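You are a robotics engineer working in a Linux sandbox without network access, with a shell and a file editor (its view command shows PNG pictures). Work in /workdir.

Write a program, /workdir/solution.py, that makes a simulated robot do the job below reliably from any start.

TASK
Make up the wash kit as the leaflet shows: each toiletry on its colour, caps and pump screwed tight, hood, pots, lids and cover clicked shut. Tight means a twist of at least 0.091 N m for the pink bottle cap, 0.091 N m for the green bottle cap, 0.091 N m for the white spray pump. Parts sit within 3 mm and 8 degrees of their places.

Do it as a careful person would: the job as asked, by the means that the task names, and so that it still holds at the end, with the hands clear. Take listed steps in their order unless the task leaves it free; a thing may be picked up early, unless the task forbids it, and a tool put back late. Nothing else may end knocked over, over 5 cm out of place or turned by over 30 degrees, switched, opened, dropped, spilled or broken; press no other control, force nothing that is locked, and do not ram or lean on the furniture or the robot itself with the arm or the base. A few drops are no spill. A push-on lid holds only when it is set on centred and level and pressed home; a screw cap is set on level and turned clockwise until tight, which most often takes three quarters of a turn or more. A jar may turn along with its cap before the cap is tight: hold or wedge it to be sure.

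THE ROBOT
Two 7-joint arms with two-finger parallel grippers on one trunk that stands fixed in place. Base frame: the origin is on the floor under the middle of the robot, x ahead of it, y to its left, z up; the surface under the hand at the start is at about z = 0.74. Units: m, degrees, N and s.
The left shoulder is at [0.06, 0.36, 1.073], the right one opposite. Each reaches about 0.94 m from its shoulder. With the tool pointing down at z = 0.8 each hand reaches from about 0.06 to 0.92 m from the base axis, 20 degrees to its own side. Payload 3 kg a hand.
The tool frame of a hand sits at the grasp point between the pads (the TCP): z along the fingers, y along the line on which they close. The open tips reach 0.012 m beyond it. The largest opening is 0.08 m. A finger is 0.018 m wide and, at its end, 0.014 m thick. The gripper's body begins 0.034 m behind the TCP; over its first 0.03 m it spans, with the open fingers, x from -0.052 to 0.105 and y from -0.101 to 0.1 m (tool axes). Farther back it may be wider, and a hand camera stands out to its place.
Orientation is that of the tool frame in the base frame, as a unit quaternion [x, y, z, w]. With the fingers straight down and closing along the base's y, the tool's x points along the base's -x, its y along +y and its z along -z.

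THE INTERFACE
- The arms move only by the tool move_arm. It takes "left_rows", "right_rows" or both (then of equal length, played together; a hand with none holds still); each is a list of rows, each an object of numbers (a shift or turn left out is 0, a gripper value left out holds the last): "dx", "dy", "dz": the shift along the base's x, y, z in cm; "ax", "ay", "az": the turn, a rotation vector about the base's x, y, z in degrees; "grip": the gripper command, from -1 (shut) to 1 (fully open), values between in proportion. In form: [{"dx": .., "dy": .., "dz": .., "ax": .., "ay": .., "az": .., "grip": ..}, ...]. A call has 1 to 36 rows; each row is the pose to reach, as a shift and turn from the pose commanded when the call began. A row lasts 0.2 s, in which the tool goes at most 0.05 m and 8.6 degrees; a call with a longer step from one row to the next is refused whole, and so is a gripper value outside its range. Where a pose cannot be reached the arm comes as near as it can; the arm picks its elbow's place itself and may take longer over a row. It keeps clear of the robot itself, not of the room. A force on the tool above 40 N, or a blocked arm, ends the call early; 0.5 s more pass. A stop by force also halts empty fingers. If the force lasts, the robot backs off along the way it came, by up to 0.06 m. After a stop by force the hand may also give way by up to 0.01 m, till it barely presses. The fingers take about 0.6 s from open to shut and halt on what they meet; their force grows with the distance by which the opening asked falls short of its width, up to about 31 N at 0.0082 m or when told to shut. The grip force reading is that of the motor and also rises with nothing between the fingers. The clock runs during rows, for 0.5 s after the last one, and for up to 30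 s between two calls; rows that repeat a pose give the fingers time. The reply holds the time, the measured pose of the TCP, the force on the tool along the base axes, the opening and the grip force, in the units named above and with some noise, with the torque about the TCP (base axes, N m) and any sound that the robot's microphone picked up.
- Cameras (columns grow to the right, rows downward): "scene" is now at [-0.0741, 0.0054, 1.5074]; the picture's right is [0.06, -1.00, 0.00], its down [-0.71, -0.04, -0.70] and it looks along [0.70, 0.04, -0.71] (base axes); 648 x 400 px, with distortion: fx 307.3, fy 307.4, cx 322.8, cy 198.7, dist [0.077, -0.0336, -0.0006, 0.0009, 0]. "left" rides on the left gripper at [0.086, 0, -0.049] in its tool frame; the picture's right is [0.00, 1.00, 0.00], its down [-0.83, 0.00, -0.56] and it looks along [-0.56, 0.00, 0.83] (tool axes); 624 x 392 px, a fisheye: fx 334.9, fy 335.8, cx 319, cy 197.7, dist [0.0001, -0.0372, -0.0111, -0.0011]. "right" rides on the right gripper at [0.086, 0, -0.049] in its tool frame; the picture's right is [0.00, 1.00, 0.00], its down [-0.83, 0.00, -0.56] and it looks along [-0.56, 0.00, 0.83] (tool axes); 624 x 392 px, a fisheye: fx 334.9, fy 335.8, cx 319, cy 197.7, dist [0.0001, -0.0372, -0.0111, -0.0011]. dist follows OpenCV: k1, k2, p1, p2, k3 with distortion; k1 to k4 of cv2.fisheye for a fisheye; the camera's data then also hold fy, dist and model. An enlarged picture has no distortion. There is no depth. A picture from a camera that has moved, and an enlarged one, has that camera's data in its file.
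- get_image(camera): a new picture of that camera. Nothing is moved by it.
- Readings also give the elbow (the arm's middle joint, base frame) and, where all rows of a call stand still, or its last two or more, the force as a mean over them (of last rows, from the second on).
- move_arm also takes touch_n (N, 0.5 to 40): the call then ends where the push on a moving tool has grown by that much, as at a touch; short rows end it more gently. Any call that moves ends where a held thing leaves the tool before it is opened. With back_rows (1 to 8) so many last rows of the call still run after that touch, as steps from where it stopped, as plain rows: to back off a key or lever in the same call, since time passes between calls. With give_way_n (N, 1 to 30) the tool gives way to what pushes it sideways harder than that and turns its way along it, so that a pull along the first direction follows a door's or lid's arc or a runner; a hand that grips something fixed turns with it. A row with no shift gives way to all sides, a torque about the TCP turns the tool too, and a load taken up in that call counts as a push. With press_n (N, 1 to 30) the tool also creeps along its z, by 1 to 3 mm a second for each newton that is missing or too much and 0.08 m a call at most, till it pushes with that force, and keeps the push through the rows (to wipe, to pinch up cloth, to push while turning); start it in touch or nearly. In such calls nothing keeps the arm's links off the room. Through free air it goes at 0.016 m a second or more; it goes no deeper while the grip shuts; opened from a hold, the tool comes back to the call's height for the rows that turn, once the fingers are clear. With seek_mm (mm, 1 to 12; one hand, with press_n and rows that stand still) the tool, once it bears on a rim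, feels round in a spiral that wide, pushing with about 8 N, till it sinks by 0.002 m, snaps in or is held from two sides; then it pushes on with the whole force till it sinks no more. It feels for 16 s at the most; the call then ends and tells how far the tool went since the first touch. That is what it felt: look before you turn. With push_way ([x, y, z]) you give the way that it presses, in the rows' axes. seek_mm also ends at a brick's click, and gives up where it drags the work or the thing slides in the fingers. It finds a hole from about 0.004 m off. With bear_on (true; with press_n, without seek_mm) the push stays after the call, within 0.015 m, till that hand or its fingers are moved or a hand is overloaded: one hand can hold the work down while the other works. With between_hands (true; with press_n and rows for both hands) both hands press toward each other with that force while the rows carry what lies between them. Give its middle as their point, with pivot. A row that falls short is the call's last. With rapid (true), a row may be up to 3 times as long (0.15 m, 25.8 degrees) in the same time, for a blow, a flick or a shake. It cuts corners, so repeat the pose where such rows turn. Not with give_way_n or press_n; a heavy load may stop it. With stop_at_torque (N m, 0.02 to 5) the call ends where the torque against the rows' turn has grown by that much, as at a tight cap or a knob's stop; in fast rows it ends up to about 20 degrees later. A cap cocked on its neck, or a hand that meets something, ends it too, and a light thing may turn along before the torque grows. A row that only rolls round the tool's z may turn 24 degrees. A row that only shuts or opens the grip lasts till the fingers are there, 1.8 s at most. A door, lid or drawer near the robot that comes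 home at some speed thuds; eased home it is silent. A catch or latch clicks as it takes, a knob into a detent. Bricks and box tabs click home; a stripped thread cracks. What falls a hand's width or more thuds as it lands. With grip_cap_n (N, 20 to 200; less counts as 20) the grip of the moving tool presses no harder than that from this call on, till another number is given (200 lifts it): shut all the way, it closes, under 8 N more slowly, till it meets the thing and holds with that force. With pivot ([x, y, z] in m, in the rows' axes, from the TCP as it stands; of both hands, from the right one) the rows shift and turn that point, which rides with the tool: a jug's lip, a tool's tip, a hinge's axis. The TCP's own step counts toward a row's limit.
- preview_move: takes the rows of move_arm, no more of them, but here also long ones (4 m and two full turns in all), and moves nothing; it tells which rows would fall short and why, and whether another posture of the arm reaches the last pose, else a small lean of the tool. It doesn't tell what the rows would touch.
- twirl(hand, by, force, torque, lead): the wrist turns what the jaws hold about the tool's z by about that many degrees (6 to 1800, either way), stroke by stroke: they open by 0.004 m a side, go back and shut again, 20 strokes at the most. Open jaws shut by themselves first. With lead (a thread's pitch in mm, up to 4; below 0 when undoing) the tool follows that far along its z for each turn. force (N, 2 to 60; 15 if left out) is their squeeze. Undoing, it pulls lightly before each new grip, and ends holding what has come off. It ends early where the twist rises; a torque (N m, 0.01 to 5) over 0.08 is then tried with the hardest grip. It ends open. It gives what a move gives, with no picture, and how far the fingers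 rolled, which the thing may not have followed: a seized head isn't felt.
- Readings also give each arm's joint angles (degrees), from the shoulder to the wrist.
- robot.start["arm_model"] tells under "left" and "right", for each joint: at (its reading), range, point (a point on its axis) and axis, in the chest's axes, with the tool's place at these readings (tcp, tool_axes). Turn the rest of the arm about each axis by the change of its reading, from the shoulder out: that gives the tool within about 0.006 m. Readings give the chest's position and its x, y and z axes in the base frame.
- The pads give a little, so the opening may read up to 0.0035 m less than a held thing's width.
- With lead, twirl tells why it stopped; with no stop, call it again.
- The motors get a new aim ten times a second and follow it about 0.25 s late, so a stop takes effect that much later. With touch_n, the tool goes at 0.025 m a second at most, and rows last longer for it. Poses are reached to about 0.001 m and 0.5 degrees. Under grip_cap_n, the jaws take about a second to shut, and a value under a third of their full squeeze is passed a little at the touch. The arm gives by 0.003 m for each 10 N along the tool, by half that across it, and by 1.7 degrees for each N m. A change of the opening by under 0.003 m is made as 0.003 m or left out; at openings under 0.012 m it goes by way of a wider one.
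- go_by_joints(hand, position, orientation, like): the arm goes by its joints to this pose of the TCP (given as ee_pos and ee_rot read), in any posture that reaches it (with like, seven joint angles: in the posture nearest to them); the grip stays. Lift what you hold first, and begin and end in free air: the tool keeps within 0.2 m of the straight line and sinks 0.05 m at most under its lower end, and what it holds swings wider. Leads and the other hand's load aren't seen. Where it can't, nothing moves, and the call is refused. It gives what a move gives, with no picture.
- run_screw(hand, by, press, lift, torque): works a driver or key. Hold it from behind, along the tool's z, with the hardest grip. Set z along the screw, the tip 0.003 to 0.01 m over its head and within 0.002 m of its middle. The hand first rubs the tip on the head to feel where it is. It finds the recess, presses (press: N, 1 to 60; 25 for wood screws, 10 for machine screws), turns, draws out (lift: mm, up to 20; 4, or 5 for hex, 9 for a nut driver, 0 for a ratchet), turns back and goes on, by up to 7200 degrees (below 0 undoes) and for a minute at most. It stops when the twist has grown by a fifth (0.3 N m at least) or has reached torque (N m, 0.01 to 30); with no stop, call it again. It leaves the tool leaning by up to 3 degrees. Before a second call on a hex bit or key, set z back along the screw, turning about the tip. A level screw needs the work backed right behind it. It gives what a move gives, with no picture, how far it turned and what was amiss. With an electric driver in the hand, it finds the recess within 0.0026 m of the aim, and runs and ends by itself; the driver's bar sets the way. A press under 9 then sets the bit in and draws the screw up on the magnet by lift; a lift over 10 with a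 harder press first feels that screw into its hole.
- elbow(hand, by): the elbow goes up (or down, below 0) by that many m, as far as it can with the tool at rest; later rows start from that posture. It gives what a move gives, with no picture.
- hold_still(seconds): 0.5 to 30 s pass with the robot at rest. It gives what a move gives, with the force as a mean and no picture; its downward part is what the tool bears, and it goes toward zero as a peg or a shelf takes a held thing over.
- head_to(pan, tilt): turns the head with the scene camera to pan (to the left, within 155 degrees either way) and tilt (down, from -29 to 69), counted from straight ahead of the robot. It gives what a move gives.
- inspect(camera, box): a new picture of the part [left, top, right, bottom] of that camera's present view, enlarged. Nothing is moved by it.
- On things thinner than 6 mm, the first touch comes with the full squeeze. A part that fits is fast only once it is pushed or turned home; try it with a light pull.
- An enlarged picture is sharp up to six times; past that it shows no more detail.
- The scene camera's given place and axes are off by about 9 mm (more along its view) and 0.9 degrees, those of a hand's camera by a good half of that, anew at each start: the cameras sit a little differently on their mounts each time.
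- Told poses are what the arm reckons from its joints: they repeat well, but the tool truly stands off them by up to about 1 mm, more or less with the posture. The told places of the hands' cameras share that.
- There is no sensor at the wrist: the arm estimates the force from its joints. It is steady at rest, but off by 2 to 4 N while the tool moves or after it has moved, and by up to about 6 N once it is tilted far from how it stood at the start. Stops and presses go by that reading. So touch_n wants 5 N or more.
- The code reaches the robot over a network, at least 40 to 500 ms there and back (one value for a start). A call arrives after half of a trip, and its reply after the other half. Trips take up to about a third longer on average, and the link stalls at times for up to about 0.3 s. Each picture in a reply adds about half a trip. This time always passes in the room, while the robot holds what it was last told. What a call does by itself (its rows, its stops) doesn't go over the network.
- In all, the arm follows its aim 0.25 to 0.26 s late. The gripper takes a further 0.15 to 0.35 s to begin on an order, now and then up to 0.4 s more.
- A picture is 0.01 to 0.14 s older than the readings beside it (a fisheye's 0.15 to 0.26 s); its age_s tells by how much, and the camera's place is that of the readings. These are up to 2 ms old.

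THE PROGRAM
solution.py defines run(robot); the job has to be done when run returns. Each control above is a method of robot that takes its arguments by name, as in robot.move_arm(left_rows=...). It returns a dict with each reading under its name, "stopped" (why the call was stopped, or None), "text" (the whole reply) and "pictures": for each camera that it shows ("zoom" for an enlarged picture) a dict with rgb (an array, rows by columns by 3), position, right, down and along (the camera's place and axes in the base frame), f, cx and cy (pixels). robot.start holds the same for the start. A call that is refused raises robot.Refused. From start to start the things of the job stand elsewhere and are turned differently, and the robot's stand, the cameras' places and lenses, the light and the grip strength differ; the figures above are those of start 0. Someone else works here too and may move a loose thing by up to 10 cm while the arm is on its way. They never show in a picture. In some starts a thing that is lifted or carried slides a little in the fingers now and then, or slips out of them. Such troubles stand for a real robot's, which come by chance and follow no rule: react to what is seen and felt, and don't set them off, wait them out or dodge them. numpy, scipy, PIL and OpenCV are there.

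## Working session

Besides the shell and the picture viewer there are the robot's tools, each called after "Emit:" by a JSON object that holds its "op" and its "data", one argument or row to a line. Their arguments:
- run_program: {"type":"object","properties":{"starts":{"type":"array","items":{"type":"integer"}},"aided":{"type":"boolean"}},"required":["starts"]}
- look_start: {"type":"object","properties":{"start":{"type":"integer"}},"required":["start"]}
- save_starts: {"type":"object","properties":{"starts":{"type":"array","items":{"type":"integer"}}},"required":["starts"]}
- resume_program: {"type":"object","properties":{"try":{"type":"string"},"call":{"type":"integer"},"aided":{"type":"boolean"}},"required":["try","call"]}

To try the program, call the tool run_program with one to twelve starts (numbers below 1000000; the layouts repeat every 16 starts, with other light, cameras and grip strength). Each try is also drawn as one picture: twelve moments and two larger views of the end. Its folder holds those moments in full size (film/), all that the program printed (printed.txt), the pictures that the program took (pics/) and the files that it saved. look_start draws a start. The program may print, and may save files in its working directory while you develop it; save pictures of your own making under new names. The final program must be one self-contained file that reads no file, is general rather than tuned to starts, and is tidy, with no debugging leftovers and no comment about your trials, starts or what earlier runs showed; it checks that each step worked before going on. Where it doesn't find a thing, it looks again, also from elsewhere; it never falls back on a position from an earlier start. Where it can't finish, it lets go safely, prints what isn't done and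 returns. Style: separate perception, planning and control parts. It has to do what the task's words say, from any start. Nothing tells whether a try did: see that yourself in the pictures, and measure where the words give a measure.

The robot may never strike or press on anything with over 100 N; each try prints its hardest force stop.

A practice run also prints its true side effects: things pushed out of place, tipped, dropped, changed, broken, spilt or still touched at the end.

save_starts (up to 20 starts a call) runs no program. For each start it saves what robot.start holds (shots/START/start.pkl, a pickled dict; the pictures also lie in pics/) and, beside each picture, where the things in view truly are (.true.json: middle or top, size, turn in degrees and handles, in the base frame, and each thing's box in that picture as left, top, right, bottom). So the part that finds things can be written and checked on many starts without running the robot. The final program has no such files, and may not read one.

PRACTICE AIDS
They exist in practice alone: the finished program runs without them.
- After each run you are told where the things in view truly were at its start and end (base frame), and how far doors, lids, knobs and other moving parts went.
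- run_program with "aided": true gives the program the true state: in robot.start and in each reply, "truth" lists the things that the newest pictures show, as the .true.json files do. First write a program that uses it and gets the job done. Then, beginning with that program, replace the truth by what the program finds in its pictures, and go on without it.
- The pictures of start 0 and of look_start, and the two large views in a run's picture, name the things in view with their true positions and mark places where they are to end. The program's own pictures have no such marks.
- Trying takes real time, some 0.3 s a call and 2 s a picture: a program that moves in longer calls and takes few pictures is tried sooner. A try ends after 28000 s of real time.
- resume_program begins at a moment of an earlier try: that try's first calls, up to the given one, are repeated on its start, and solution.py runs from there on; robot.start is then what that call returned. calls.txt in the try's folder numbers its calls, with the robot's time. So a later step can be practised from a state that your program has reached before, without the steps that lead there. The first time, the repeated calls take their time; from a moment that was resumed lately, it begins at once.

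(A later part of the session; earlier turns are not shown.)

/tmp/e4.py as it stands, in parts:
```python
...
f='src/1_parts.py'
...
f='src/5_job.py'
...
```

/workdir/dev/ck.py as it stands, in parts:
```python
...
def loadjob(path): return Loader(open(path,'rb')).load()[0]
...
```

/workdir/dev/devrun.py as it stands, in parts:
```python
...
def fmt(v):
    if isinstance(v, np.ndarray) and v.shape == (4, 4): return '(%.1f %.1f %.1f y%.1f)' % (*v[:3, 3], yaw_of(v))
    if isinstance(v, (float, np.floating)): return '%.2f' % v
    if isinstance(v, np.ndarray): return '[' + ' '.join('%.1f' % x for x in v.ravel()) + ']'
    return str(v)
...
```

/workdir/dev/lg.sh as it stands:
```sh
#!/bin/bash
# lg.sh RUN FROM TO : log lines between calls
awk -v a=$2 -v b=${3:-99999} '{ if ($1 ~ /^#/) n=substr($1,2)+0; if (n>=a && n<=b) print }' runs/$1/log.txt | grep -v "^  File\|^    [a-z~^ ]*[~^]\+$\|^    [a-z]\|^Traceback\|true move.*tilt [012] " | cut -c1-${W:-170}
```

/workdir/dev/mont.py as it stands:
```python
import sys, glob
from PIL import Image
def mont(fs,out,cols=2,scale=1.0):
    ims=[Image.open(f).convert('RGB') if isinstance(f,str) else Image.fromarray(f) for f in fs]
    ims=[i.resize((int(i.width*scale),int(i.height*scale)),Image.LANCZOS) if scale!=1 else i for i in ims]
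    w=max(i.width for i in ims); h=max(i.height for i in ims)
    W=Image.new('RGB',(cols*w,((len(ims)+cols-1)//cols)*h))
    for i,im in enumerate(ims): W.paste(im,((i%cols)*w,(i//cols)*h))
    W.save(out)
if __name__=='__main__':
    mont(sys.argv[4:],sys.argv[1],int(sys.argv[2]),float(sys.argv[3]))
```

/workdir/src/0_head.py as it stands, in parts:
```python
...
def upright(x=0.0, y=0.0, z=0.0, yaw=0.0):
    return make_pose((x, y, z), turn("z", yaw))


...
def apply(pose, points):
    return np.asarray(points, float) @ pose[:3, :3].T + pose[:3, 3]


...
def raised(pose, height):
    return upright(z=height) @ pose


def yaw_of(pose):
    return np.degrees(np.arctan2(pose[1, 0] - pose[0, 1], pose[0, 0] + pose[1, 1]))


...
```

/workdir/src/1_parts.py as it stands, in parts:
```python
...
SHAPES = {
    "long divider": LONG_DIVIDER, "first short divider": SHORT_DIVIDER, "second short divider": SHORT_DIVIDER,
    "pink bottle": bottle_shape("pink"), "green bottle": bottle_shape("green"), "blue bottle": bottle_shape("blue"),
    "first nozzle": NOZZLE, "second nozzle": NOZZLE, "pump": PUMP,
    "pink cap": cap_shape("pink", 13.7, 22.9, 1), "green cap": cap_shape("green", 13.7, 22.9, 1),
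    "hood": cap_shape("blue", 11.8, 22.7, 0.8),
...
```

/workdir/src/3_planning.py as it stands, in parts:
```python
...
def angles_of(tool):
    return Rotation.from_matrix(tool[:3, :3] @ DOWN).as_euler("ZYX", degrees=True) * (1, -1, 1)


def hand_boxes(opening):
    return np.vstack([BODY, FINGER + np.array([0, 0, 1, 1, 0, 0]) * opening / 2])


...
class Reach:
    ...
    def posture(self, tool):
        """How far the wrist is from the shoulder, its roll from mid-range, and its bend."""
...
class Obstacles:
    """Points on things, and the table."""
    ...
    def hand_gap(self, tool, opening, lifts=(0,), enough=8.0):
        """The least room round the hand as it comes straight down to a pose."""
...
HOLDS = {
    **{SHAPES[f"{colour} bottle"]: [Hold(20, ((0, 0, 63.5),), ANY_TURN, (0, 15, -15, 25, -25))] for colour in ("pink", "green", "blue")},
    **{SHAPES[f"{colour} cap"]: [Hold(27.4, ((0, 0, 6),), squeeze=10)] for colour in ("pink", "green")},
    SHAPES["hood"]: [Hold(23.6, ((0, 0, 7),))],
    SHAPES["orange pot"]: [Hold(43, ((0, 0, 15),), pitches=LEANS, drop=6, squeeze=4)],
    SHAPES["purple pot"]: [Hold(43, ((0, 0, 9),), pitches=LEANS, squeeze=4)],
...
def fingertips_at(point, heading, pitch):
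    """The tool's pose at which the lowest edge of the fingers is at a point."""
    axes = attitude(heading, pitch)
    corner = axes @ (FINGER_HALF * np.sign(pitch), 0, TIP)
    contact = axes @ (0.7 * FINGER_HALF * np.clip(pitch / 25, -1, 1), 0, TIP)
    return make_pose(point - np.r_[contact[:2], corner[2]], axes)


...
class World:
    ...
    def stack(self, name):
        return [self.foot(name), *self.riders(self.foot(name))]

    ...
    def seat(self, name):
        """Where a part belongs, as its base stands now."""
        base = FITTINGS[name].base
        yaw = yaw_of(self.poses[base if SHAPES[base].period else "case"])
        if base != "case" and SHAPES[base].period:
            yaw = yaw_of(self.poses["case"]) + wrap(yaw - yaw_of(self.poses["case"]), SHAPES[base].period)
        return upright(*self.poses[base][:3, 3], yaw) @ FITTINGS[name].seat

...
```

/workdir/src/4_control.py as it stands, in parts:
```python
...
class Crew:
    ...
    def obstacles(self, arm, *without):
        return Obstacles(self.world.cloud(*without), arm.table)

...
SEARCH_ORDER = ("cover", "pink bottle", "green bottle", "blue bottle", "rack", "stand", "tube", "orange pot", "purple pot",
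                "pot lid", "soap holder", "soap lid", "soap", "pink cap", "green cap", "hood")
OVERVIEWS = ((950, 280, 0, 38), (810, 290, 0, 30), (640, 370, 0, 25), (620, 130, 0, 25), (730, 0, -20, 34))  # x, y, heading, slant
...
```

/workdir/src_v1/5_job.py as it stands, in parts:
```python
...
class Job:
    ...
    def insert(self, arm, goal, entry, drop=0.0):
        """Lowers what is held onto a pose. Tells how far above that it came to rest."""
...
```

```bash
cd /workdir && W=190 dev/lg.sh 039_start17 650 800
```

```text
#650   took soap lid error [-0.6 0.3 0.1] 17.70 j[ -38   40 -136] m[ 675 -103   35] | w44.8 f[0.0 2.0 -0.9] 
#651   in hand soap lid 1.00 [-1.0 -0.1 0.1] [-0.0 -0.0 0.1]
#653   carried soap lid 0.91 0.92 [0.1 -0.0 -0.2] [-0.0 0.4 0.1]
#654   saw case (675.2 1.1 738.8 y-89.8) 0.00 moved [0.0 0.0 0.0] 0.00 ERR [0.2 1.1] 0
#655   over [0.2 0.3 0.3] [-0.1 0.1 0.2]
#656   lowered [0.3 0.1 8.5] [-0.1 0.1 0.2] | w44.8 f[-0.5 1.9 -0.3] touch
#657   urged [0.5 0.1 8.5] | w44.8 f[-0.7 2.0 -0.3] touch
#661   over [0.2 -0.2 -0.2] [-0.1 0.1 0.2]
#662   lowered [-0.1 0.1 8.4] [-0.1 0.1 0.2] | w44.8 f[0.0 1.9 -1.7] touch
#663   urged [-0.1 0.1 8.3] | w44.6 f[-0.1 1.4 -0.9] touch
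#668   over [0.3 0.2 0.2] [-0.1 0.1 -0.3]
#669   lowered [0.3 -0.2 8.4] [-0.1 0.1 -0.3] | w44.6 f[0.5 2.3 -0.3] touch
#670   urged [0.3 -0.3 8.4] | w44.6 f[0.7 2.2 -0.6] touch
#673   over [-0.0 0.3 0.0] [-0.1 0.1 -0.3]
#674   lowered [-0.3 0.5 7.0] [-0.1 -0.0 0.2] | w44.6 f[-0.7 1.4 -0.8] touch
#675   urged [-0.2 0.5 7.0] | w44.6 f[-0.9 1.0 1.2] 
#682   over [-0.0 0.1 -0.5] [0.3 -0.0 -0.4]
#683   lowered [0.5 -0.1 8.1] [0.0 0.1 0.2] | w44.6 f[0.1 1.2 -0.2] touch
#684   urged [0.4 -0.0 8.0] | w44.6 f[-1.2 0.3 3.3] 
#686   over [-0.0 -0.2 -0.2] [-0.1 0.1 0.1]
#687   lowered [0.3 -0.3 8.2] [0.1 0.1 0.1] | w44.3 f[0.0 1.5 -0.4] touch
#688   urged [0.4 -0.3 8.1] | w44.3 f[-0.9 0.5 2.7] 
#689 TROUBLE the soap lid does not go in | w44.3 f[-0.6 2.2 -2.1] 
#697   saw case (675.5 1.4 739.0 y-89.7) 1.00 moved [0.3 0.3 0.2] 0.02 ERR [0.5 0.4] 0
#699   saw soap lid (815.9 -51.1 739.1 y-90.8) 1.00 moved [1.8 -0.3 0.3] -0.28
#700   plan soap lid right 13.33 take [179.2 -15.0 0.0] put [-179.7 -15.0 0.0] at [21.7 0.0 22.2] drop 5
#702   saw soap lid (815.9 -50.6 739.1 y-90.6) 1.00 moved [-0.1 0.5 0.3] 0.20
#705   took soap lid error [-0.2 -0.7 1.0] 17.70 j[ -36   40 -137] m[ 676 -102   36] | w44.8 f[0.3 1.4 -0.3] 
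#706   in hand soap lid 1.00 [-0.6 -0.1 0.1] [-0.0 0.0 0.1]
#708   carried soap lid 0.88 0.88 [0.1 0.0 -0.2] [-0.0 0.7 0.1]
#709   saw case (675.5 1.4 738.8 y-89.7) 0.00 moved [0.0 0.0 0.0] 0.00 ERR [0.5 0.4] 0
#711   over [0.3 -0.0 0.3] [-0.0 -0.1 -0.1]
#712   lowered [-0.4 0.2 8.0] [-0.0 -0.1 -0.1] | w44.6 f[1.2 1.4 -0.3] touch
#713   urged [-0.5 0.3 7.9] | w44.6 f[0.0 0.6 3.2] 
#717   over [-0.1 -0.1 -0.4] [-0.0 0.0 -0.1]
#718   lowered [0.1 0.3 8.4] [-0.0 0.0 -0.1] | w44.6 f[-0.8 2.3 -0.2] touch
#719   urged [0.0 0.2 8.3] | w44.6 f[0.2 1.4 0.7] touch
#722   over [0.2 0.2 0.4] [0.0 -0.1 0.3]
#723   lowered [0.5 -0.0 8.8] [0.0 -0.1 0.3] | w44.6 f[0.3 1.1 -1.2] touch
#724   urged [0.4 -0.0 8.8] | w44.6 f[-0.4 0.8 -0.4] touch
#726   over [0.0 -0.1 0.0] [-0.0 0.0 -0.1]
#727   lowered [-0.1 -0.3 7.3] [-0.0 0.0 -0.1] | w44.6 f[-0.3 2.2 -0.9] touch
#728   urged [-0.1 -0.2 7.2] | w44.6 f[-0.9 1.6 2.2] 
#730   over [-0.2 0.3 -0.3] [-0.0 0.0 -0.1]
#731   lowered [-0.1 0.2 8.3] [-0.0 0.0 -0.1] | w44.6 f[-0.6 0.9 -1.0] touch
#732   urged [-0.2 0.2 8.2] | w44.6 f[-0.2 0.3 -0.5] touch
#735   over [0.2 -0.0 0.5] [-0.0 0.0 -0.1]
#736   lowered [0.1 -0.2 8.6] [-0.0 0.0 -0.1] | w44.3 f[-0.4 1.7 -1.7] touch
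#737   urged [0.0 -0.2 8.5] | w44.3 f[-0.5 2.7 -1.8] touch
#738 TROUBLE the soap lid does not go in | w44.3 f[1.0 2.1 -0.7] 
#744   saw case (675.7 1.6 738.8 y-89.7) 1.00 moved [0.2 0.2 0.0] -0.00 ERR [-0.3 0.6] 0
#746   saw soap lid (818.0 -49.9 739.0 y-91.4) 1.00 moved [2.1 0.8 0.3] -0.80
#747   plan soap lid right 13.32 take [178.6 -15.0 0.0] put [-179.7 -15.0 0.0] at [21.7 0.0 22.2] drop 5
#749   saw soap lid (818.2 -49.5 739.2 y-91.2) 1.00 moved [0.2 0.4 0.4] 0.24
#752   took soap lid error [-0.5 -0.4 0.0] 17.40 j[ -34   39 -137] m[ 678 -102   36] | w44.8 f[0.6 1.7 -2.1] 
#753   in hand soap lid 1.00 [-0.6 -0.0 0.0] [-0.0 0.0 0.2]
#755   carried soap lid 0.92 0.94 [0.1 0.0 -0.2] [-0.0 0.5 0.2]
#756   saw case (675.7 1.6 738.8 y-89.7) 0.00 moved [0.0 0.0 0.0] 0.00 ERR [-0.3 0.6] 0
#757   over [0.0 -0.3 0.1] [0.1 0.1 -0.0]
#758   lowered [-1.3 0.3 5.4] [0.1 0.1 -0.0] | w44.6 f[-3.9 1.7 0.8] 
#761   saw case (676.5 2.5 739.0 y-90.0) 1.00 moved [0.9 0.9 0.2] -0.31 ERR [0.5 0.5] -0
#763   lies soap lid 1.00 (-1.2 1.0 2.1 y-0.7) 5.08
#764   push [150.0 -35.0 0.0]
#766   touched [-0.0 1.4 -0.4] | w0.0 f[-1.2 1.6 2.7] 
#767   pressed 8 [0.4 0.7 -2.8] j[-59  38 -65] m[591 -20  38] | w0.0 f[-0.7 1.5 8.2] 
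      #768 heard: snap
#768   pressed 14 [0.8 0.9 -3.8] | w0.0 f[-1.1 -0.3 14.8] 
#772   saw case (676.2 2.7 738.9 y-90.0) 1.00 moved [-0.3 0.2 0.1] 0.03 ERR [0.2 0.7] -0
#772   saw soap lid (650.2 4.5 751.3 y-89.9) 1.00 moved [-0.3 1.1 0.2] 0.10
#772   CHECK soap lid [-1.8 1.0] 0.16
== step 20 done; resume ck21 at call 772; t 1324 cpu 12
#774   saw purple pot (654.4 60.1 763.5 y-90.0) 1.00 moved [2.2 0.8 0.4] -0.00
#776   saw pot lid (678.4 -441.0 739.0 y-90.0) 0.92 moved [0.9 -0.4 0.2] 0.00
#777   plan pot lid right 0.64 take [30.0 -0.0 0.0] put [-30.0 -0.0 0.0] at [0.0 0.0 15.5] drop 0.00
#779   saw pot lid (678.1 -440.4 739.4 y-90.0) 0.88 moved [-0.3 0.6 0.6] 0.00
#782   took pot lid error [-0.1 0.2 -0.4] 18.90 j[  2  30 -39] m[547   7  30] | w42.4 f[1.1 3.1 -0.7] 
#783   in hand pot lid 0.86 [0.3 -0.0 -0.0] [0.0 -0.2 0.0]
#785   carried pot lid 0.86 0.86 [0.0 -0.1 -0.1] [-0.0 0.2 0.0]
#786   saw purple pot (654.0 60.3 763.3 y-90.0) 1.00 moved [-0.5 0.1 0.2] -0.00
#788   over [0.3 -0.1 0.1] [0.1 -0.1 -0.3]
#789   lowered [0.5 -0.2 3.3] [0.1 -0.1 -0.3] | w42.4 f[0.9 1.9 -2.5] touch
#790   urged [0.6 -0.1 0.4] | w42.4 f[-0.5 -0.6 9.0] 
#791   pressed 8 [0.8 0.1 0.4] j[ 4 47 64] m[642 110  47] | w42.4 f[-0.8 -0.7 8.7] 
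#796   saw pot lid (654.3 60.5 783.8 y-90.0) 0.95 moved [0.4 0.2 0.4] -0.00
#797   push [30.0 -0.0 0.0]
#799   touched [0.1 0.6 0.6] | w0.0 f[-0.1 -0.8 -0.7] touch
#800   pressed 8 [0.4 0.3 0.3] j[-7 48  9] m[642  50  48] | w0.0 f[-0.3 0.0 8.1] 
```

```bash
cd /workdir && W=460 dev/lg.sh 039_start25 185 204; echo; W=190 dev/lg.sh 039_start19 55 104; echo; W=190 dev/lg.sh 039_start29 235 256;  W=190 dev/lg.sh 039_start29 55 95
```

```text
#185   carried blue bottle 0.78 0.81 [0.0 -0.0 -0.1] [0.1 -0.0 0.0]
#186   saw case (672.9 -2.8 739.4 y-96.7) 1.00 moved [0.1 -0.4 -0.0] 0.03 ERR [-0.1 -1.8] 0
#188   over [-0.0 0.3 0.1] [0.1 0.0 -0.1]
#189   lowered [0.5 0.2 0.0] [0.1 0.0 -0.1] | w19.2 f[1.3 1.2 0.3] touch
#192   saw case (672.5 -2.5 739.2 y-96.8) 1.00 moved [-0.4 0.2 -0.2] -0.03 ERR [-0.5 -1.5] 0
#192   saw blue bottle (692.1 -58.2 743.4 y-96.8) 0.86 moved [-0.8 1.1 -0.0] 0.00 ERR [-1.9 -1.2] -2
#192   CHECK blue bottle [-1.0 -1.0] 0.00
== step 8 done; resume ck09 at call 192; t 354 cpu 1
#195   saw pink bottle (705.0 50.1 743.5 y-96.8) 0.94 moved [-0.3 2.1 0.2] -0.00 ERR [-1.0 0.1] -1
#197   saw first nozzle (729.5 -268.0 747.5 y-92.0) 1.00 moved [0.3 -0.0 0.2] 0.00 ERR [-1.5 0.0] 
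      preview #198 right hand would fall short: row 4, 5, 6, 7 (row 4: joint 7 at its end (1 is at the shoulder); short by 0.001 m and 19.0 degrees; another posture of the arm reaches the last pose)
#198 TROUBLE there is no way to take the first nozzle | w0.0 f[-0.3 -0.8 0.6] 
#200   saw pink bottle (704.7 50.2 743.4 y-96.8) 0.92 moved [-0.3 0.1 0.1] 0.00 ERR [-1.3 0.2] -1
#202   saw first nozzle (729.5 -268.1 747.5 y-92.0) 1.00 moved [0.0 -0.1 0.2] 0.00 ERR [-1.5 -0.1] 
      preview #203 right hand would fall short: row 4, 5, 6, 7 (row 4: joint 7 at its end (1 is at the shoulder); short by 0.001 m and 20.0 degrees; another posture of the arm reaches the last pose)
#203 TROUBLE there is no way to take the first nozzle | w0.0 f[-0.1 -1.1 1.2] 

#55 touched left 739.38 738.95 (550.0 10.0 738.9 y0.0)
#55 calibrated left 10 (705.8 -19.4 739.4 y-95.3) 0.14 [1.2 0.2 7.7] 1.00
#58 touched right 739.40 739.09 (550.0 -70.0 739.1 y0.0)
#58 calibrated right 10 (705.9 -18.3 739.4 y-95.3) 0.10 [2.7 0.7 -6.6] 1.00
== step 0 done; resume ck01 at call 58; t 155 cpu 52
#58 arrange: case (705.9 -18.3 739.4 y-95.3) -> (670.0 0.0 739.4 y-90.0) rack pull 10.00
#61   saw case (705.7 -19.5 739.2 y-95.3) 1.00 moved [-0.2 -1.2 -0.1] -0.01 ERR [-0.3 -0.5] -0
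#62   plan case left 0.62 take [-95.3 -0.0 0.0] put [-90.0 -0.0 0.0] at [0.0 -53.5 29.0] drop 0.00
#64   saw case (705.6 -19.6 739.3 y-95.3) 1.00 moved [-0.1 -0.1 -0.0] 0.02 ERR [-0.4 -0.6] -0
#67   took case error [0.0 0.2 -0.4] 30.40 j[-29  45 -47] m[621  18  42] | w2.5 f[1.2 -0.3 2.7] 
#71   saw second short divider (772.2 266.5 747.4 y-84.5) 0.91 moved [0.3 -1.5 0.0] 0.21 ERR [0.2 -0.5] 0
#72   plan second short divider left 0.77 take [-84.5 -0.0 0.0] put [-84.5 -0.0 0.0] at [0.0 0.0 21.0] drop 0.00
#74   saw second short divider (771.9 266.7 747.4 y-84.8) 0.95 moved [-0.3 0.1 0.1] -0.30 ERR [-0.1 -0.3] 0
#77   took second short divider error [0.1 0.3 0.0] 30.90 j[-24  46 -64] m[637  32  44] | w3.6 f[-0.8 1.0 0.8] 
== step 1 done; resume ck02 at call 79; t 197 cpu 1
#81   saw case (669.4 -0.4 739.3 y-90.4) 1.00 moved [-0.6 -0.4 -0.1] -0.36 ERR [-0.6 -0.4] -0
#83   saw long divider (842.4 272.7 747.4 y-84.7) 0.91 moved [0.8 -0.6 0.1] -0.07 ERR [0.4 -0.3] 0
#83 TROUBLE there is no way to take the long divider | w10.4 f[0.0 1.7 -1.0] 
#85   saw soap holder (693.2 243.0 739.8 y-106.5) 1.00 moved [0.6 -1.0 0.4] -0.57 ERR [0.2 -1.0] -1
#86   plan soap holder left 5.25 take [-106.5 -15.0 0.0] put [73.5 -15.0 0.0] at [-0.3 0.0 24.9] drop 0
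#88   saw soap holder (692.6 243.0 739.6 y-106.0) 1.00 moved [-0.6 -0.0 0.2] 0.50 ERR [-0.4 -1.0] -0
#91   took soap holder error [0.1 -0.1 -0.2] 18.80 j[-43  41 -62] m[567  27  36] | w40.0 f[1.1 0.8 -0.4] 
#92   in hand soap holder 1.00 [1.3 -0.8 0.2] [-0.0 -0.6 0.1]
#94   carried soap holder 1.00 1.00 [-0.1 -0.1 -0.0] [-0.0 -0.2 0.0]
#98   over [-0.2 -0.2 -0.4] [0.2 0.1 -0.1]
#99   lowered [-0.1 -0.0 -0.0] [0.2 0.1 -0.1] | w40.0 f[0.3 0.4 0.4] touch
#102   saw case (669.4 -0.3 739.4 y-90.3) 1.00 moved [-0.0 0.1 -0.0] 0.06 ERR [-0.6 -0.3] -0
#104   saw long divider (842.4 272.4 747.4 y-84.7) 0.91 moved [-0.1 -0.3 -0.0] 0.00 ERR [0.4 -0.6] 0
#104 TROUBLE there is no way to take the long divider | w47.9 f[-0.1 0.7 -0.7] 

#235   saw first nozzle (699.7 -214.1 748.3 y-96.2) 1.00 moved [0.7 0.4 0.5] 0.00 ERR [0.7 0.9] 
#238   took first nozzle error [0.3 0.4 -0.7] 17.50 j[-17  36  14] m[576  49  35] | w18.5 f[-0.6 0.6 0.7] 
#239   in hand first nozzle 0.84 [-0.9 0.8 -0.2] [0.0 -0.0 -0.0]
      TRUE SLIDE first nozzle [0.2 -0.4 -0.8] tilt 5
#241   carried first nozzle 0.80 0.77 [-0.0 -0.0 -0.0] [0.0 -0.5 0.0]
#242   saw pink bottle (697.3 54.2 744.2 y-90.2) 0.82 moved [0.7 -0.1 0.4] -0.00 ERR [-0.7 0.2] 1
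#243   over [-0.3 -0.1 -0.1] [0.1 -0.2 0.1]
#244   lowered [0.5 1.2 0.1] [0.2 -0.3 0.1] | w18.7 f[-1.3 1.8 6.8] 
#245   pressed 8 [-0.3 0.6 0.2] j[-20  57  12] m[670  48  55] | w18.7 f[-0.4 2.7 7.6] 
#250   saw case (670.6 0.5 739.7 y-90.0) 1.00 moved [-0.9 0.6 -0.1] 0.27 ERR [-0.4 0.5] 0
#250   saw first nozzle (697.6 54.4 810.5 y-90.0) 0.99 moved [1.5 -0.6 -0.0] -0.00 ERR [-0.4 1.4] 
#250   CHECK first nozzle [0.2 0.0] 0.00
== step 9 done; resume ck10 at call 250; t 395 cpu 1
#252   saw green bottle (696.7 0.6 744.0 y-90.0) 0.99 moved [-0.4 -0.0 0.2] 0.00 ERR [-1.3 0.6] 0
#254   saw second nozzle (692.7 -272.2 748.1 y-96.2) 1.00 moved [0.1 0.4 0.3] -0.00 ERR [-0.3 0.8] 
#254 TROUBLE there is no way to take the second nozzle | w26.8 f[-0.8 0.0 2.3] 
#256   saw pink cap (603.1 -247.5 740.1 y-90.0) 0.96 moved [0.4 0.2 0.3] -0.00 ERR [0.1 0.5] 
#55 touched left 739.10 739.09 (590.0 40.0 739.1 y0.0)
#55 calibrated left 10 (742.0 -8.5 739.1 y-108.6) 0.15 [-5.4 3.4 -2.7] 1.01
#58 touched right 739.79 737.68 (560.0 -40.0 737.7 y0.0)
#58 calibrated right 10 (741.2 -7.7 739.8 y-108.5) 0.17 [-3.6 1.2 4.6] 1.00
== step 0 done; resume ck01 at call 58; t 135 cpu 52
#58 arrange: case (741.2 -7.7 739.8 y-108.5) -> (670.0 0.0 739.8 y-90.0) rack pull 5.00
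#61   saw case (742.0 -8.5 739.2 y-108.7) 1.00 moved [0.7 -0.8 0.1] -0.14 ERR [-0.0 -0.5] 0
#62   plan case left 0.70 take [-108.7 -0.0 0.0] put [-90.0 -0.0 0.0] at [0.0 -53.5 29.0] drop 0.00
#64   saw case (742.0 -8.3 739.3 y-108.7) 1.00 moved [0.1 0.2 0.2] -0.03 ERR [0.0 -0.3] 0
#67   took case error [0.1 -0.3 0.3] 36.00 j[-26  48 -67] m[643  35  45] | w2.6 f[0.6 0.6 0.9] 
#71   saw second short divider (763.8 250.4 747.5 y-84.7) 0.90 moved [-0.2 0.3 0.4] -0.14 ERR [0.8 -0.6] 0
#71 TROUBLE there is no way to take the second short divider | w10.4 f[-0.8 -0.6 1.0] 
#73   saw green bottle (699.1 223.2 739.1 y-90.0) 0.99 moved [-0.4 0.4 0.0] -0.00 ERR [1.1 -0.8] 10
#74   plan green bottle left 0.07 take [-0.0 -0.0 0.0] put [-0.0 -0.0 0.0] at [0.0 0.0 76.5] drop 0
#76   saw green bottle (699.0 223.4 739.1 y-90.0) 0.88 moved [-0.0 0.3 0.0] -0.00 ERR [1.0 -0.6] 10
#79   took green bottle error [-0.1 -0.1 -0.2] 17.70 j[-3 39 14] m[568 -57  39] | w19.0 f[-0.4 -0.5 1.7] 
#80   in hand green bottle 0.85 [-0.3 -0.1 -0.1] [-0.1 0.2 0.0]
#82   carried green bottle 0.86 0.86 [-0.2 -0.1 -0.1] [-0.1 -0.4 0.0]
#83   over [0.2 0.1 -0.2] [0.1 -0.3 -0.0]
#84   lowered [0.7 -0.0 0.0] [-0.0 -0.5 -0.0] | w19.0 f[0.2 0.4 6.0] 
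#87   saw second short divider (763.6 250.6 747.5 y-84.7) 0.91 moved [-0.2 0.3 0.4] 0.01 ERR [0.6 -0.4] 0
#88   plan second short divider left 0.76 take [-84.7 -0.0 0.0] put [-84.7 -0.0 0.0] at [0.0 0.0 21.0] drop 0.00
#90   saw second short divider (763.7 250.2 747.3 y-84.7) 1.00 moved [0.0 -0.4 0.2] -0.01 ERR [0.7 -0.8] 0
#93   took second short divider error [-0.1 -0.6 0.5] 36.30 j[-18  44 -66] m[631  30  43] | w3.6 f[-1.1 -0.6 1.0] 
== step 1 done; resume ck02 at call 95; t 189 cpu 2
```

```bash
cd /workdir && W=190 dev/lg.sh 039_start22 60 128; ls runs/039_start22/fit01*
```

```text
#61   saw case (753.8 -20.6 738.9 y-72.0) 1.00 moved [-1.7 0.4 -0.2] -0.07 ERR [-2.2 -0.6] 0
#62   plan case left 0.51 take [-72.0 -0.0 0.0] put [-90.0 -0.0 0.0] at [0.0 -53.5 29.0] drop 0.00
#64   saw case (754.1 -20.2 739.0 y-71.7) 0.99 moved [0.2 0.4 -0.1] 0.26 ERR [-1.9 -0.2] 0
#67   took case error [0.5 0.4 -0.1] 31.80 j[-27  54 -29] m[676  -5  52] | w2.6 f[0.3 1.1 3.3] 
#71   saw second short divider (781.5 258.4 746.8 y-92.0) 0.91 moved [-1.9 0.3 -0.3] 0.04 ERR [-2.5 -0.6] 0
#72   plan second short divider left 0.84 take [-92.0 -0.0 0.0] put [-92.0 -0.0 0.0] at [0.0 0.0 21.0] drop 0.00
#74   saw second short divider (782.1 258.5 747.1 y-91.5) 0.95 moved [0.6 0.0 0.0] 0.48 ERR [-1.9 -0.5] 1
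#77   took second short divider error [0.0 0.1 -0.4] 32.30 j[-31  50 -68] m[649  38  46] | w3.6 f[0.5 0.3 1.0] 
== step 1 done; resume ck02 at call 79; t 178 cpu 1
#81   saw case (668.3 -1.1 738.9 y-90.1) 1.00 moved [-1.7 -1.1 -0.2] -0.13 ERR [-2.7 -1.1] -0
#83   saw long divider (836.0 255.2 746.9 y-92.3) 0.91 moved [-1.1 -1.1 -0.2] -0.38 ERR [-2.0 -1.8] -0
#84   plan long divider left 1.97 take [-92.3 -0.0 0.0] put [-90.1 -0.0 0.0] at [0.0 0.0 21.0] drop 0.00
#86   saw long divider (835.9 255.4 747.1 y-92.2) 0.96 moved [-0.1 0.2 0.0] 0.14 ERR [-2.1 -1.6] -0
#89   took long divider error [0.6 0.1 0.0] 31.80 j[-26  61 -76] m[702  40  59] | w3.1 f[0.0 0.5 1.0] 
#90   in hand long divider 0.84 [0.4 -0.8 0.0] [0.0 -0.0 0.1]
#92   carried long divider 0.80 0.81 [0.0 0.0 -0.2] [-0.0 0.2 0.1]
#93   saw case (668.6 -0.2 739.5 y-90.0) 0.93 moved [0.4 0.9 0.4] 0.17 ERR [-2.4 -0.2] 0
      true move long divider [670.0 0.0 793.0] -> [670.0 1.0 784.0] tilt 4 yaw -90.0
#95   over [0.2 -0.1 -0.2] [-0.1 -0.1 -0.0]
#96   lowered [0.7 0.0 -0.4] [-0.2 0.0 0.0] | w3.1 f[0.1 2.9 6.3] 
#99   saw case (668.6 -0.8 738.8 y-90.2) 1.00 moved [0.0 -0.6 -0.3] -0.22 ERR [-2.4 -0.8] -0
#99   saw long divider (668.8 -1.3 743.1 y-90.2) 0.93 moved [0.2 -0.5 0.0] -0.02 ERR [-2.2 -1.3] -0
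#99   CHECK long divider [0.5 0.2] -0.02
== step 2 done; resume ck03 at call 99; t 211 cpu 1
#101   saw case (668.7 -0.9 738.9 y-90.1) 1.00 moved [0.1 -0.1 -0.2] 0.03 ERR [-2.3 -0.9] -0
#103   saw first short divider (792.1 257.1 746.9 y-92.3) 0.52 moved [-5.1 -0.5 -0.2] -0.43 ERR [-2.9 -0.9] -0
#105   saw first short divider (799.5 259.3 747.1 y-92.4) 0.47 moved [2.2 1.7 0.0] -0.58 ERR [4.5 1.3] -0
#107   saw first short divider (795.6 253.2 747.1 y-92.1) 0.48 moved [-1.6 -4.4 0.0] -0.25 ERR [0.6 -4.8] -0
#107 TROUBLE the first short divider is not where it was | w11.1 f[-1.3 1.2 1.7] 
#109   search first short divider
#109   identified first short divider (793.1 257.0 747.0 y-92.3) 0.67 ERR [-1.9 -1.0] -0
#111   saw case (668.8 -0.7 739.0 y-90.1) 1.00 moved [0.0 0.2 -0.1] 0.03 ERR [-2.2 -0.7] -0
#113   saw first short divider (792.7 257.6 746.9 y-92.3) 0.53 moved [-0.5 0.5 -0.2] 0.08 ERR [-2.3 -0.4] -0
#115   saw first short divider (793.0 257.8 747.0 y-92.4) 0.52 moved [-0.2 0.8 -0.1] -0.06 ERR [-2.0 -0.2] -0
#117   saw first short divider (792.7 257.3 747.1 y-92.1) 0.48 moved [-0.5 0.3 -0.0] 0.24 ERR [-2.3 -0.7] -0
#117 TROUBLE the first short divider is not where it was | w11.1 f[1.2 -0.4 1.4] 
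#119   search first short divider
#119   identified first short divider (791.9 257.4 747.0 y-92.3) 0.69 ERR [-3.1 -0.6] -0
#121   saw case (668.7 -0.9 738.9 y-90.1) 1.00 moved [-0.1 -0.2 -0.2] -0.01 ERR [-2.3 -0.9] -0
#123   saw first short divider (792.6 257.4 746.9 y-92.3) 0.55 moved [0.6 0.0 -0.2] 0.02 ERR [-2.4 -0.6] -0
#125   saw first short divider (793.0 257.8 747.0 y-92.4) 0.51 moved [1.1 0.4 -0.0] -0.06 ERR [-2.0 -0.2] -0
#127   saw first short divider (792.8 257.2 747.1 y-92.1) 0.48 moved [0.9 -0.2 0.0] 0.21 ERR [-2.2 -0.8] -0
#127 TROUBLE the first short divider is not where it was | w11.1 f[-0.5 -0.3 2.1] 
runs/039_start22/fit0101c.jpg
runs/039_start22/fit0103.jpg
runs/039_start22/fit0105.jpg
runs/039_start22/fit0107.jpg
runs/039_start22/fit0109.jpg
runs/039_start22/fit0111c.jpg
runs/039_start22/fit0113.jpg
runs/039_start22/fit0115.jpg
runs/039_start22/fit0117.jpg
runs/039_start22/fit0119.jpg
runs/039_start22/fit0121c.jpg
runs/039_start22/fit0123.jpg
runs/039_start22/fit0125.jpg
runs/039_start22/fit0127.jpg
runs/039_start22/fit0129.jpg
runs/039_start22/fit0131c.jpg
runs/039_start22/fit0133.jpg
runs/039_start22/fit0135.jpg
runs/039_start22/fit0137.jpg
runs/039_start22/fit0139.jpg
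runs/039_start22/fit0141c.jpg
runs/039_start22/fit0143.jpg
runs/039_start22/fit0145.jpg
runs/039_start22/fit0147.jpg
```

```bash
cd /workdir && python3 dev/mont.py /tmp/m.png 3 0.8 runs/039_start22/fit0103.jpg runs/039_start22/fit0105.jpg runs/039_start22/fit0113.jpg runs/039_start22/fit0083.jpg runs/039_start22/fit0071.jpg runs/039_start22/fit0109.jpg
```

```text
(no output)
```

View /tmp/m.png

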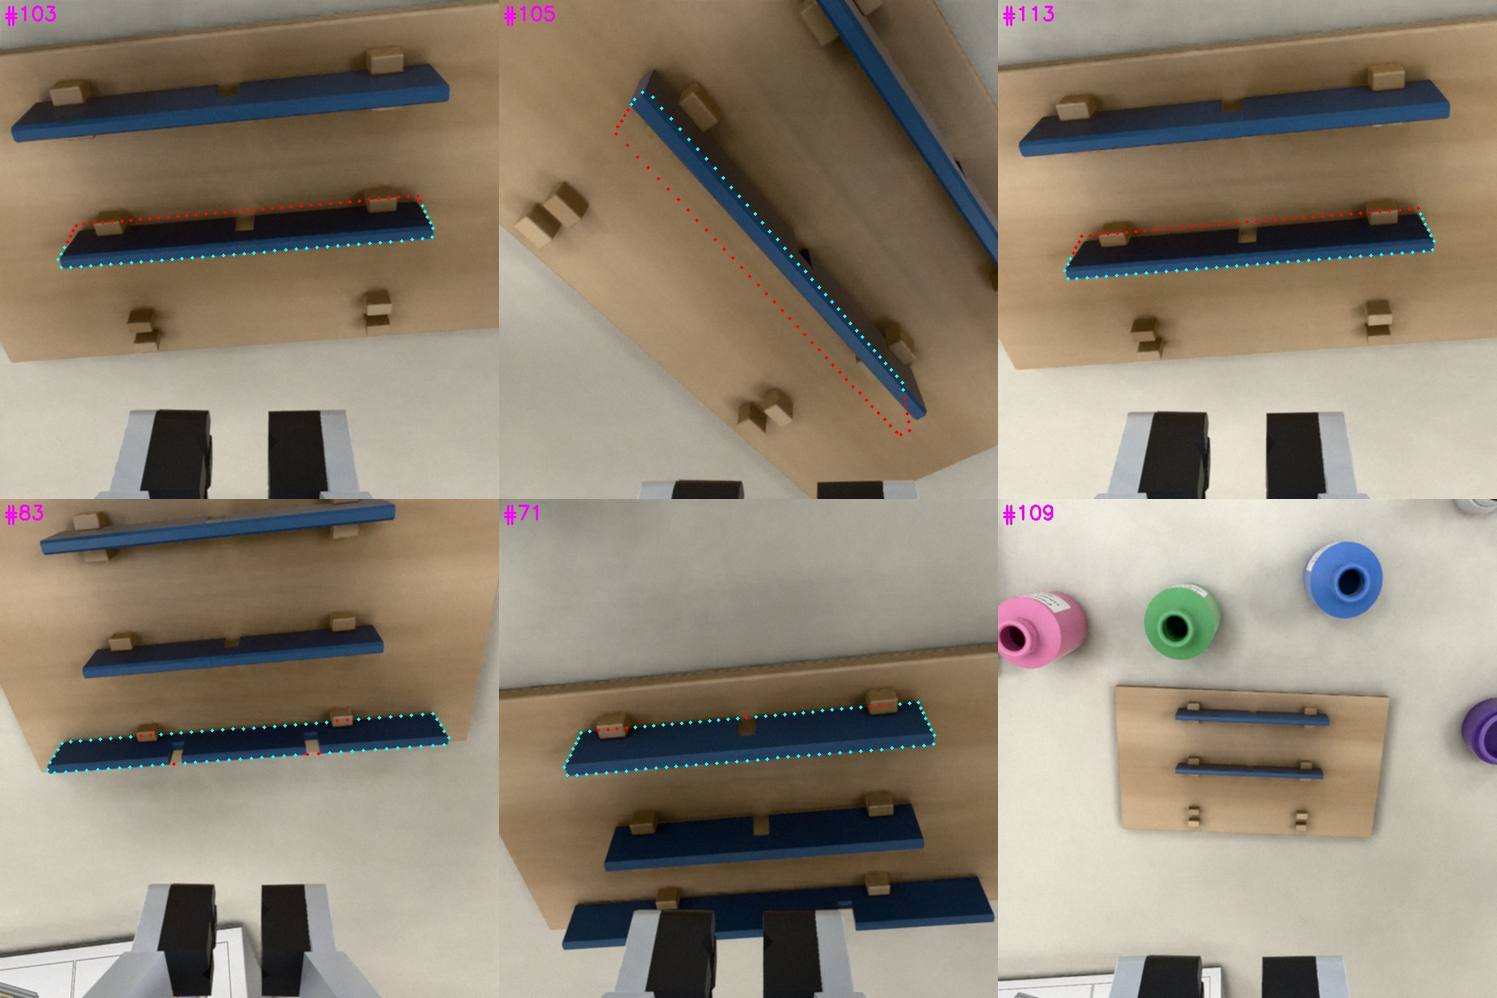

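```bash
cd /workdir && cat > /tmp/t1.py <<'E'
import sys; sys.path.insert(0,'/workdir/dev')
from ck import *
def why(run, ck, name, pose=None):
    job=loadjob(f'runs/{run}/{ck}.pkl'); w=job.world
    if pose is not None: w.poses[name]=pose
    for arm in job.crew.arms:
        ob=job.crew.obstacles(arm,*w.stack(name))
        print(run,name,arm.side,fmt(w.poses[name]))
        for hold in HOLDS[SHAPES[name]][:2]:
            for spot in hold.spots[:1]:
              for p in hold.pitches[:3]:
                g=fingertips_at(np.array(spot),hold.turns[0],p)
                for what,pose,op in (('src',w.poses[name],hold.width+hold.play),('goal',raised(w.seat(name),hold.drop),hold.width+hold.release)):
                    out=[]
                    for spin in range(0,360,SHAPES[name].symmetry or 30):
                        t=pose@upright(yaw=spin)@g
                        po=arm.reach.posture(t)
                        boxes=hand_boxes(op)
                        gap=ob.hand_gap(t,op,(0,12,25,40,60,85))
                        who=''
                        if gap<0.5:
                            who=[n for n in w.poses if n!=name and Obstacles(apply(w.poses[n],SHAPES[n].points),0).hand_gap(t,op,(0,12,25,40,60,85))<0.5]
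                            if Obstacles(w.scenery,0).hand_gap(t,op,(0,12,25,40,60,85))<0.5: who.append('leaflet')
                        out.append('%d:(%.0f %.0f %.0f g%.1f %s)'%(angles_of(t)[0],*po,gap,who))
                    print('  ',p,what,' '.join(out))
why('039_start19','ck02','long divider')
why('039_start29','ck10','second nozzle')
E
python3 /tmp/t1.py
```

```text
039_start19 long divider left (841.6 273.2 746.9 y-84.6)
   0 src -84:(705 33 60 g-3.8 ['leaflet']) 95:(705 -147 60 g-3.8 ['leaflet'])
   0 goal -89:(629 14 42 g8.0 ) 90:(629 -166 42 g8.0 )
   15 src -84:(698 46 56 g-2.8 ['leaflet']) 95:(718 -155 72 g-2.9 ['leaflet'])
   15 goal -90:(610 35 34 g8.0 ) 90:(657 -177 58 g8.0 )
   -15 src -84:(718 25 72 g-2.9 ['leaflet']) 95:(698 -134 56 g-2.8 ['leaflet'])
   -15 goal -90:(657 3 58 g8.0 ) 90:(610 -145 34 g8.0 )
039_start19 long divider right (841.6 273.2 746.9 y-84.6)
   0 src -84:(923 169 72 g-3.8 ['leaflet']) 95:(923 -11 72 g-3.8 ['leaflet'])
   0 goal -89:(629 166 42 g8.0 ) 90:(629 -14 42 g8.0 )
   15 src -84:(954 174 82 g-2.8 ['leaflet']) 95:(898 -19 63 g-2.9 ['leaflet'])
   15 goal -90:(657 177 58 g8.0 ) 90:(610 -35 34 g8.0 )
   -15 src -84:(898 161 63 g-2.9 ['leaflet']) 95:(954 -6 82 g-2.8 ['leaflet'])
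   -15 goal -90:(610 145 34 g8.0 ) 90:(657 -3 58 g8.0 )
039_start29 second nozzle left (692.6 -272.5 746.4 y-96.2)
   0 src -96:(813 6 71 g-7.1 ['cover']) -66:(813 -24 71 g-7.1 ['cover']) -36:(813 -54 71 g0.3 ['pump']) -6:(813 -84 71 g-8.3 ['stand', 'pump']) 23:(813 -114 71 g-0.7 ['cover']) 53:(813 -144 71 g-7.1 ['cover']) 83:(813 -174 71 g-12.4 ['pump', 'cover']) 113:(813 156 71 g-7.1 ['cover']) 143:(813 126 71 g-14.8 ['pump', 'cover']) 173:(813 96 71 g-13.8 ['stand', 'pump', 'cover']) -156:(813 66 71 g-1.7 ['cover']) -126:(813 36 71 g-7.1 ['cover'])
   0 goal -89:(644 16 51 g5.9 ) -59:(644 -14 51 g5.9 ) -29:(644 -44 51 g5.9 ) 0:(644 -74 51 g5.9 ) 30:(644 -104 51 g5.9 ) 60:(644 -134 51 g5.9 ) 90:(644 -164 51 g5.9 ) 120:(644 166 51 g5.9 ) 150:(644 136 51 g5.9 ) -179:(644 106 51 g5.9 ) -149:(644 76 51 g5.9 ) -119:(644 46 51 g5.9 )
039_start29 second nozzle right (692.6 -272.5 746.4 y-96.2)
   0 src -96:(560 149 33 g-7.1 ['cover']) -66:(560 119 33 g-7.1 ['cover']) -36:(560 89 33 g0.3 ['pump']) -6:(560 59 33 g-8.3 ['stand', 'pump']) 23:(560 29 33 g-0.7 ['cover']) 53:(560 -1 33 g-7.1 ['cover']) 83:(560 -31 33 g-12.4 ['pump', 'cover']) 113:(560 -61 33 g-7.1 ['cover']) 143:(560 -91 33 g-14.8 ['pump', 'cover']) 173:(560 -121 33 g-13.8 ['stand', 'pump', 'cover']) -156:(560 -151 33 g-1.7 ['cover']) -126:(560 179 33 g-7.1 ['cover'])
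   0 goal -89:(645 164 51 g5.9 ) -59:(645 134 51 g5.9 ) -29:(645 104 51 g5.9 ) 0:(645 74 51 g5.9 ) 30:(645 44 51 g5.9 ) 60:(645 14 51 g5.9 ) 90:(645 -16 51 g5.9 ) 120:(645 -46 51 g5.9 ) 150:(645 -76 51 g5.9 ) -179:(645 -106 51 g5.9 ) -149:(645 -136 51 g5.9 ) -119:(645 -166 51 g5.9 )
```

```bash
cd /workdir && cat > /tmp/t2.py <<'E'
import sys; sys.path.insert(0,'/workdir/dev')
from ck import *
import glob
lay={}
for d in sorted(glob.glob('runs/03[59]_start*')):
    try: job=loadjob(d+'/ck01.pkl')
    except Exception as e: continue
    lay[int(d.split('start')[1])%16]=job.world
print(sorted(lay))
names=['case','rack','stand','cover','pink bottle','green bottle','blue bottle','pink cap','green cap','hood','orange pot','purple pot','pot lid','soap holder','soap','soap lid','tube']
for n in names:
    print('%-12s'%n,' '.join('%4.0f,%4.0f%s'%(*lay[k].poses[n][:2,3], ',%4.0f'%yaw_of(lay[k].poses[n]) if SHAPES[n].period else '     ') for k in sorted(lay)))
for k in sorted(lay):
    s=lay[k].scenery; f=s[s[:,2]<745]; print(k,'leaflet x %.0f..%.0f y %.0f..%.0f'%(f[:,0].min(),f[:,0].max(),f[:,1].min(),f[:,1].max()))
im=np.full((4*330,4*420,3),255,np.uint8)
for i,k in enumerate(sorted(lay)):
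    o=np.array([(i%4)*420+210,(i//4)*330+310])
    def px(p): return np.rint(o+np.c_[-p[:,1]*0.36,-(p[:,0]-500)*0.5*0.72]).astype(np.int32)
    for n,p in lay[k].poses.items():
        cv2.polylines(im,[cv2.convexHull(px(apply(p,SHAPES[n].points)))],True,{'pink':(200,100,255),'green':(0,160,0),'blue':(255,80,0),'orange':(0,130,255),'yellow':(0,200,220),'purple':(160,0,130),'navy':(100,40,0)}.get(SHAPES[n].colour,(0,0,0)),1)
    for q in px(lay[k].scenery[lay[k].scenery[:,2]<745]): cv2.circle(im,tuple(q),1,(0,0,255))
    cv2.putText(im,str(k),tuple(o-(200,200)),0,.7,(0,0,0),2)
cv2.imwrite('/tmp/m.png',im)
pickle.dump({k:(w.poses,w.bases,w.scenery) for k,w in lay.items()},open('dev/layouts.pkl','wb'))
E
python3 /tmp/t2.py
```

```text
[0, 1, 2, 3, 4, 5, 6, 7, 8, 9, 10, 12, 13]
case          721,  -2, -54  697, -18, -86  689,   5, -99  706, -18, -95  755,  11, -81  753,   5, -94  756, -21, -72  696,   2,-109  698,   3,-103  774,  -3, -63  736, -16, -88  737, -24,-102  741,  -8,-109
rack          852, 316,-117  855, 298, -93  813, 287, -94  812, 270, -85  813, 331, -98  814, 263, -94  822, 257, -92  845, 326,-101  862, 158, -89  797, 249, -86  816, 238, -94  811, 199, -82  804, 254, -85
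stand         687,-283, -85  684,-280, -84  704,-271,-105  700,-297, -99  686,-294, -75  689,-276, -85  687,-298, -93  715,-225,-105  674,-304, -92  727,-337, -92  676,-302, -83  692,-337, -89  691,-284, -96
cover         864,-352,-101  810,-338, -96  856,-360,-109  951,-263,-120  849,-351, -65  835,-334, -88  860,-352, -67  866,-343,-110  820,-327,-105  844,-348, -81  873,-307, -98  821,-318, -98  820,-342, -91
pink bottle   566,  65       802,  49       729, 139       825, 111       684, 146       638,  64       694, 130       686, 165       576,  61       584,  40       611,  63       572,  30       661, 147     
green bottle  789, 150       830, 148       676, 210       702, 155       792, 166       705, 239       689, 219       713, 247       742, 203       671, 177       689, 209       674, 232       699, 223     
blue bottle   665, 260       726, 237       680, 325       684, 319       704, 263       691, 331       666, 311       673, 311       689, 329       684, 266       689, 307       770, 359       675, 285     
pink cap      620,-215       585,-107       553,-209       704,-159       557,-132       552,-250       558,-218       596,-227       651,-136       671,-153       650,-144       551,-140       603,-248     
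green cap     627,-144       566,-176       611,-168       634,-141       564, -26       637, -38       630,-159       616,-160       564, -44       573,-150       590, -45       626,-143       581,-150     
hood          577,-187       613,-236       619,-302       604,-242       555,-257       608,-233       569,-272       572,-320       603,-332       590,-219       569,-229       551,-213       548,-293     
orange pot    679, 166       636, 145       573, 165       578, 126       641,  73       668, 157       563,  68       569, 104       621, 168       585, 128       621, 141       595, 147       597, 157     
purple pot    645, 337       641, 368       670, 397       667, 428       686, 405       736, 425       766, 431       694, 400       818, 312       758, 385       821, 402       594, 306       810, 421     
pot lid       582,-360       677,-441       571,-385       567,-360       558,-371       695,-437       566,-359       587,-378       596,-404       638,-388       559,-380       558,-355       594,-349     
soap holder   591, 154, -71  558, 181, -91  573, 245, -81  693, 244,-106  601, 223, -59  590, 234, -97  552, 257, -88  590, 215, -94  591, 263, -53  592, 216, -93  595, 252, -95  601, 235, -78  573, 239, -81
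soap          563, 346, -90  668, 232, -96  600, 345, -92  601, 324,-108  645, 333, -89  578, 325, -73  557, 352, -95  579, 325, -86  696, 271,-100  580, 308, -71  610, 311, -88  659, 306,-126  574, 326, -96
soap lid      864, -40, -81  814, -51, -90  821,-111, -89  808,-180, -60  777,-132, -91  782,-184, -57  820,-205, -96  858, -86, -97  840,-166,-116  766,-194,-112  758,-223,-108  855,-135, -85  784,-173, -76
tube          551, 408, -64  715, 450, -75  604, 415, -93  571, 390, -86  550, 384, -70  658, 462, -41  613, 398, -70  642, 460, -91  568, 417, -98  611, 450, -87  649, 460, -80  617, 456, -90  629, 437, -44
0 leaflet x 965..1078 y -360..90
1 leaflet x 894..999 y -480..190
2 leaflet x 913..1029 y -520..340
3 leaflet x 907..1078 y -400..320
4 leaflet x 855..994 y -510..270
5 leaflet x 827..989 y -480..320
6 leaflet x 856..1023 y -510..230
7 leaflet x 895..997 y -500..290
8 leaflet x 861..1015 y -470..310
9 leaflet x 927..1002 y -490..170
10 leaflet x 813..984 y -450..270
12 leaflet x 811..1006 y -450..210
13 leaflet x 885..1076 y -480..120
```

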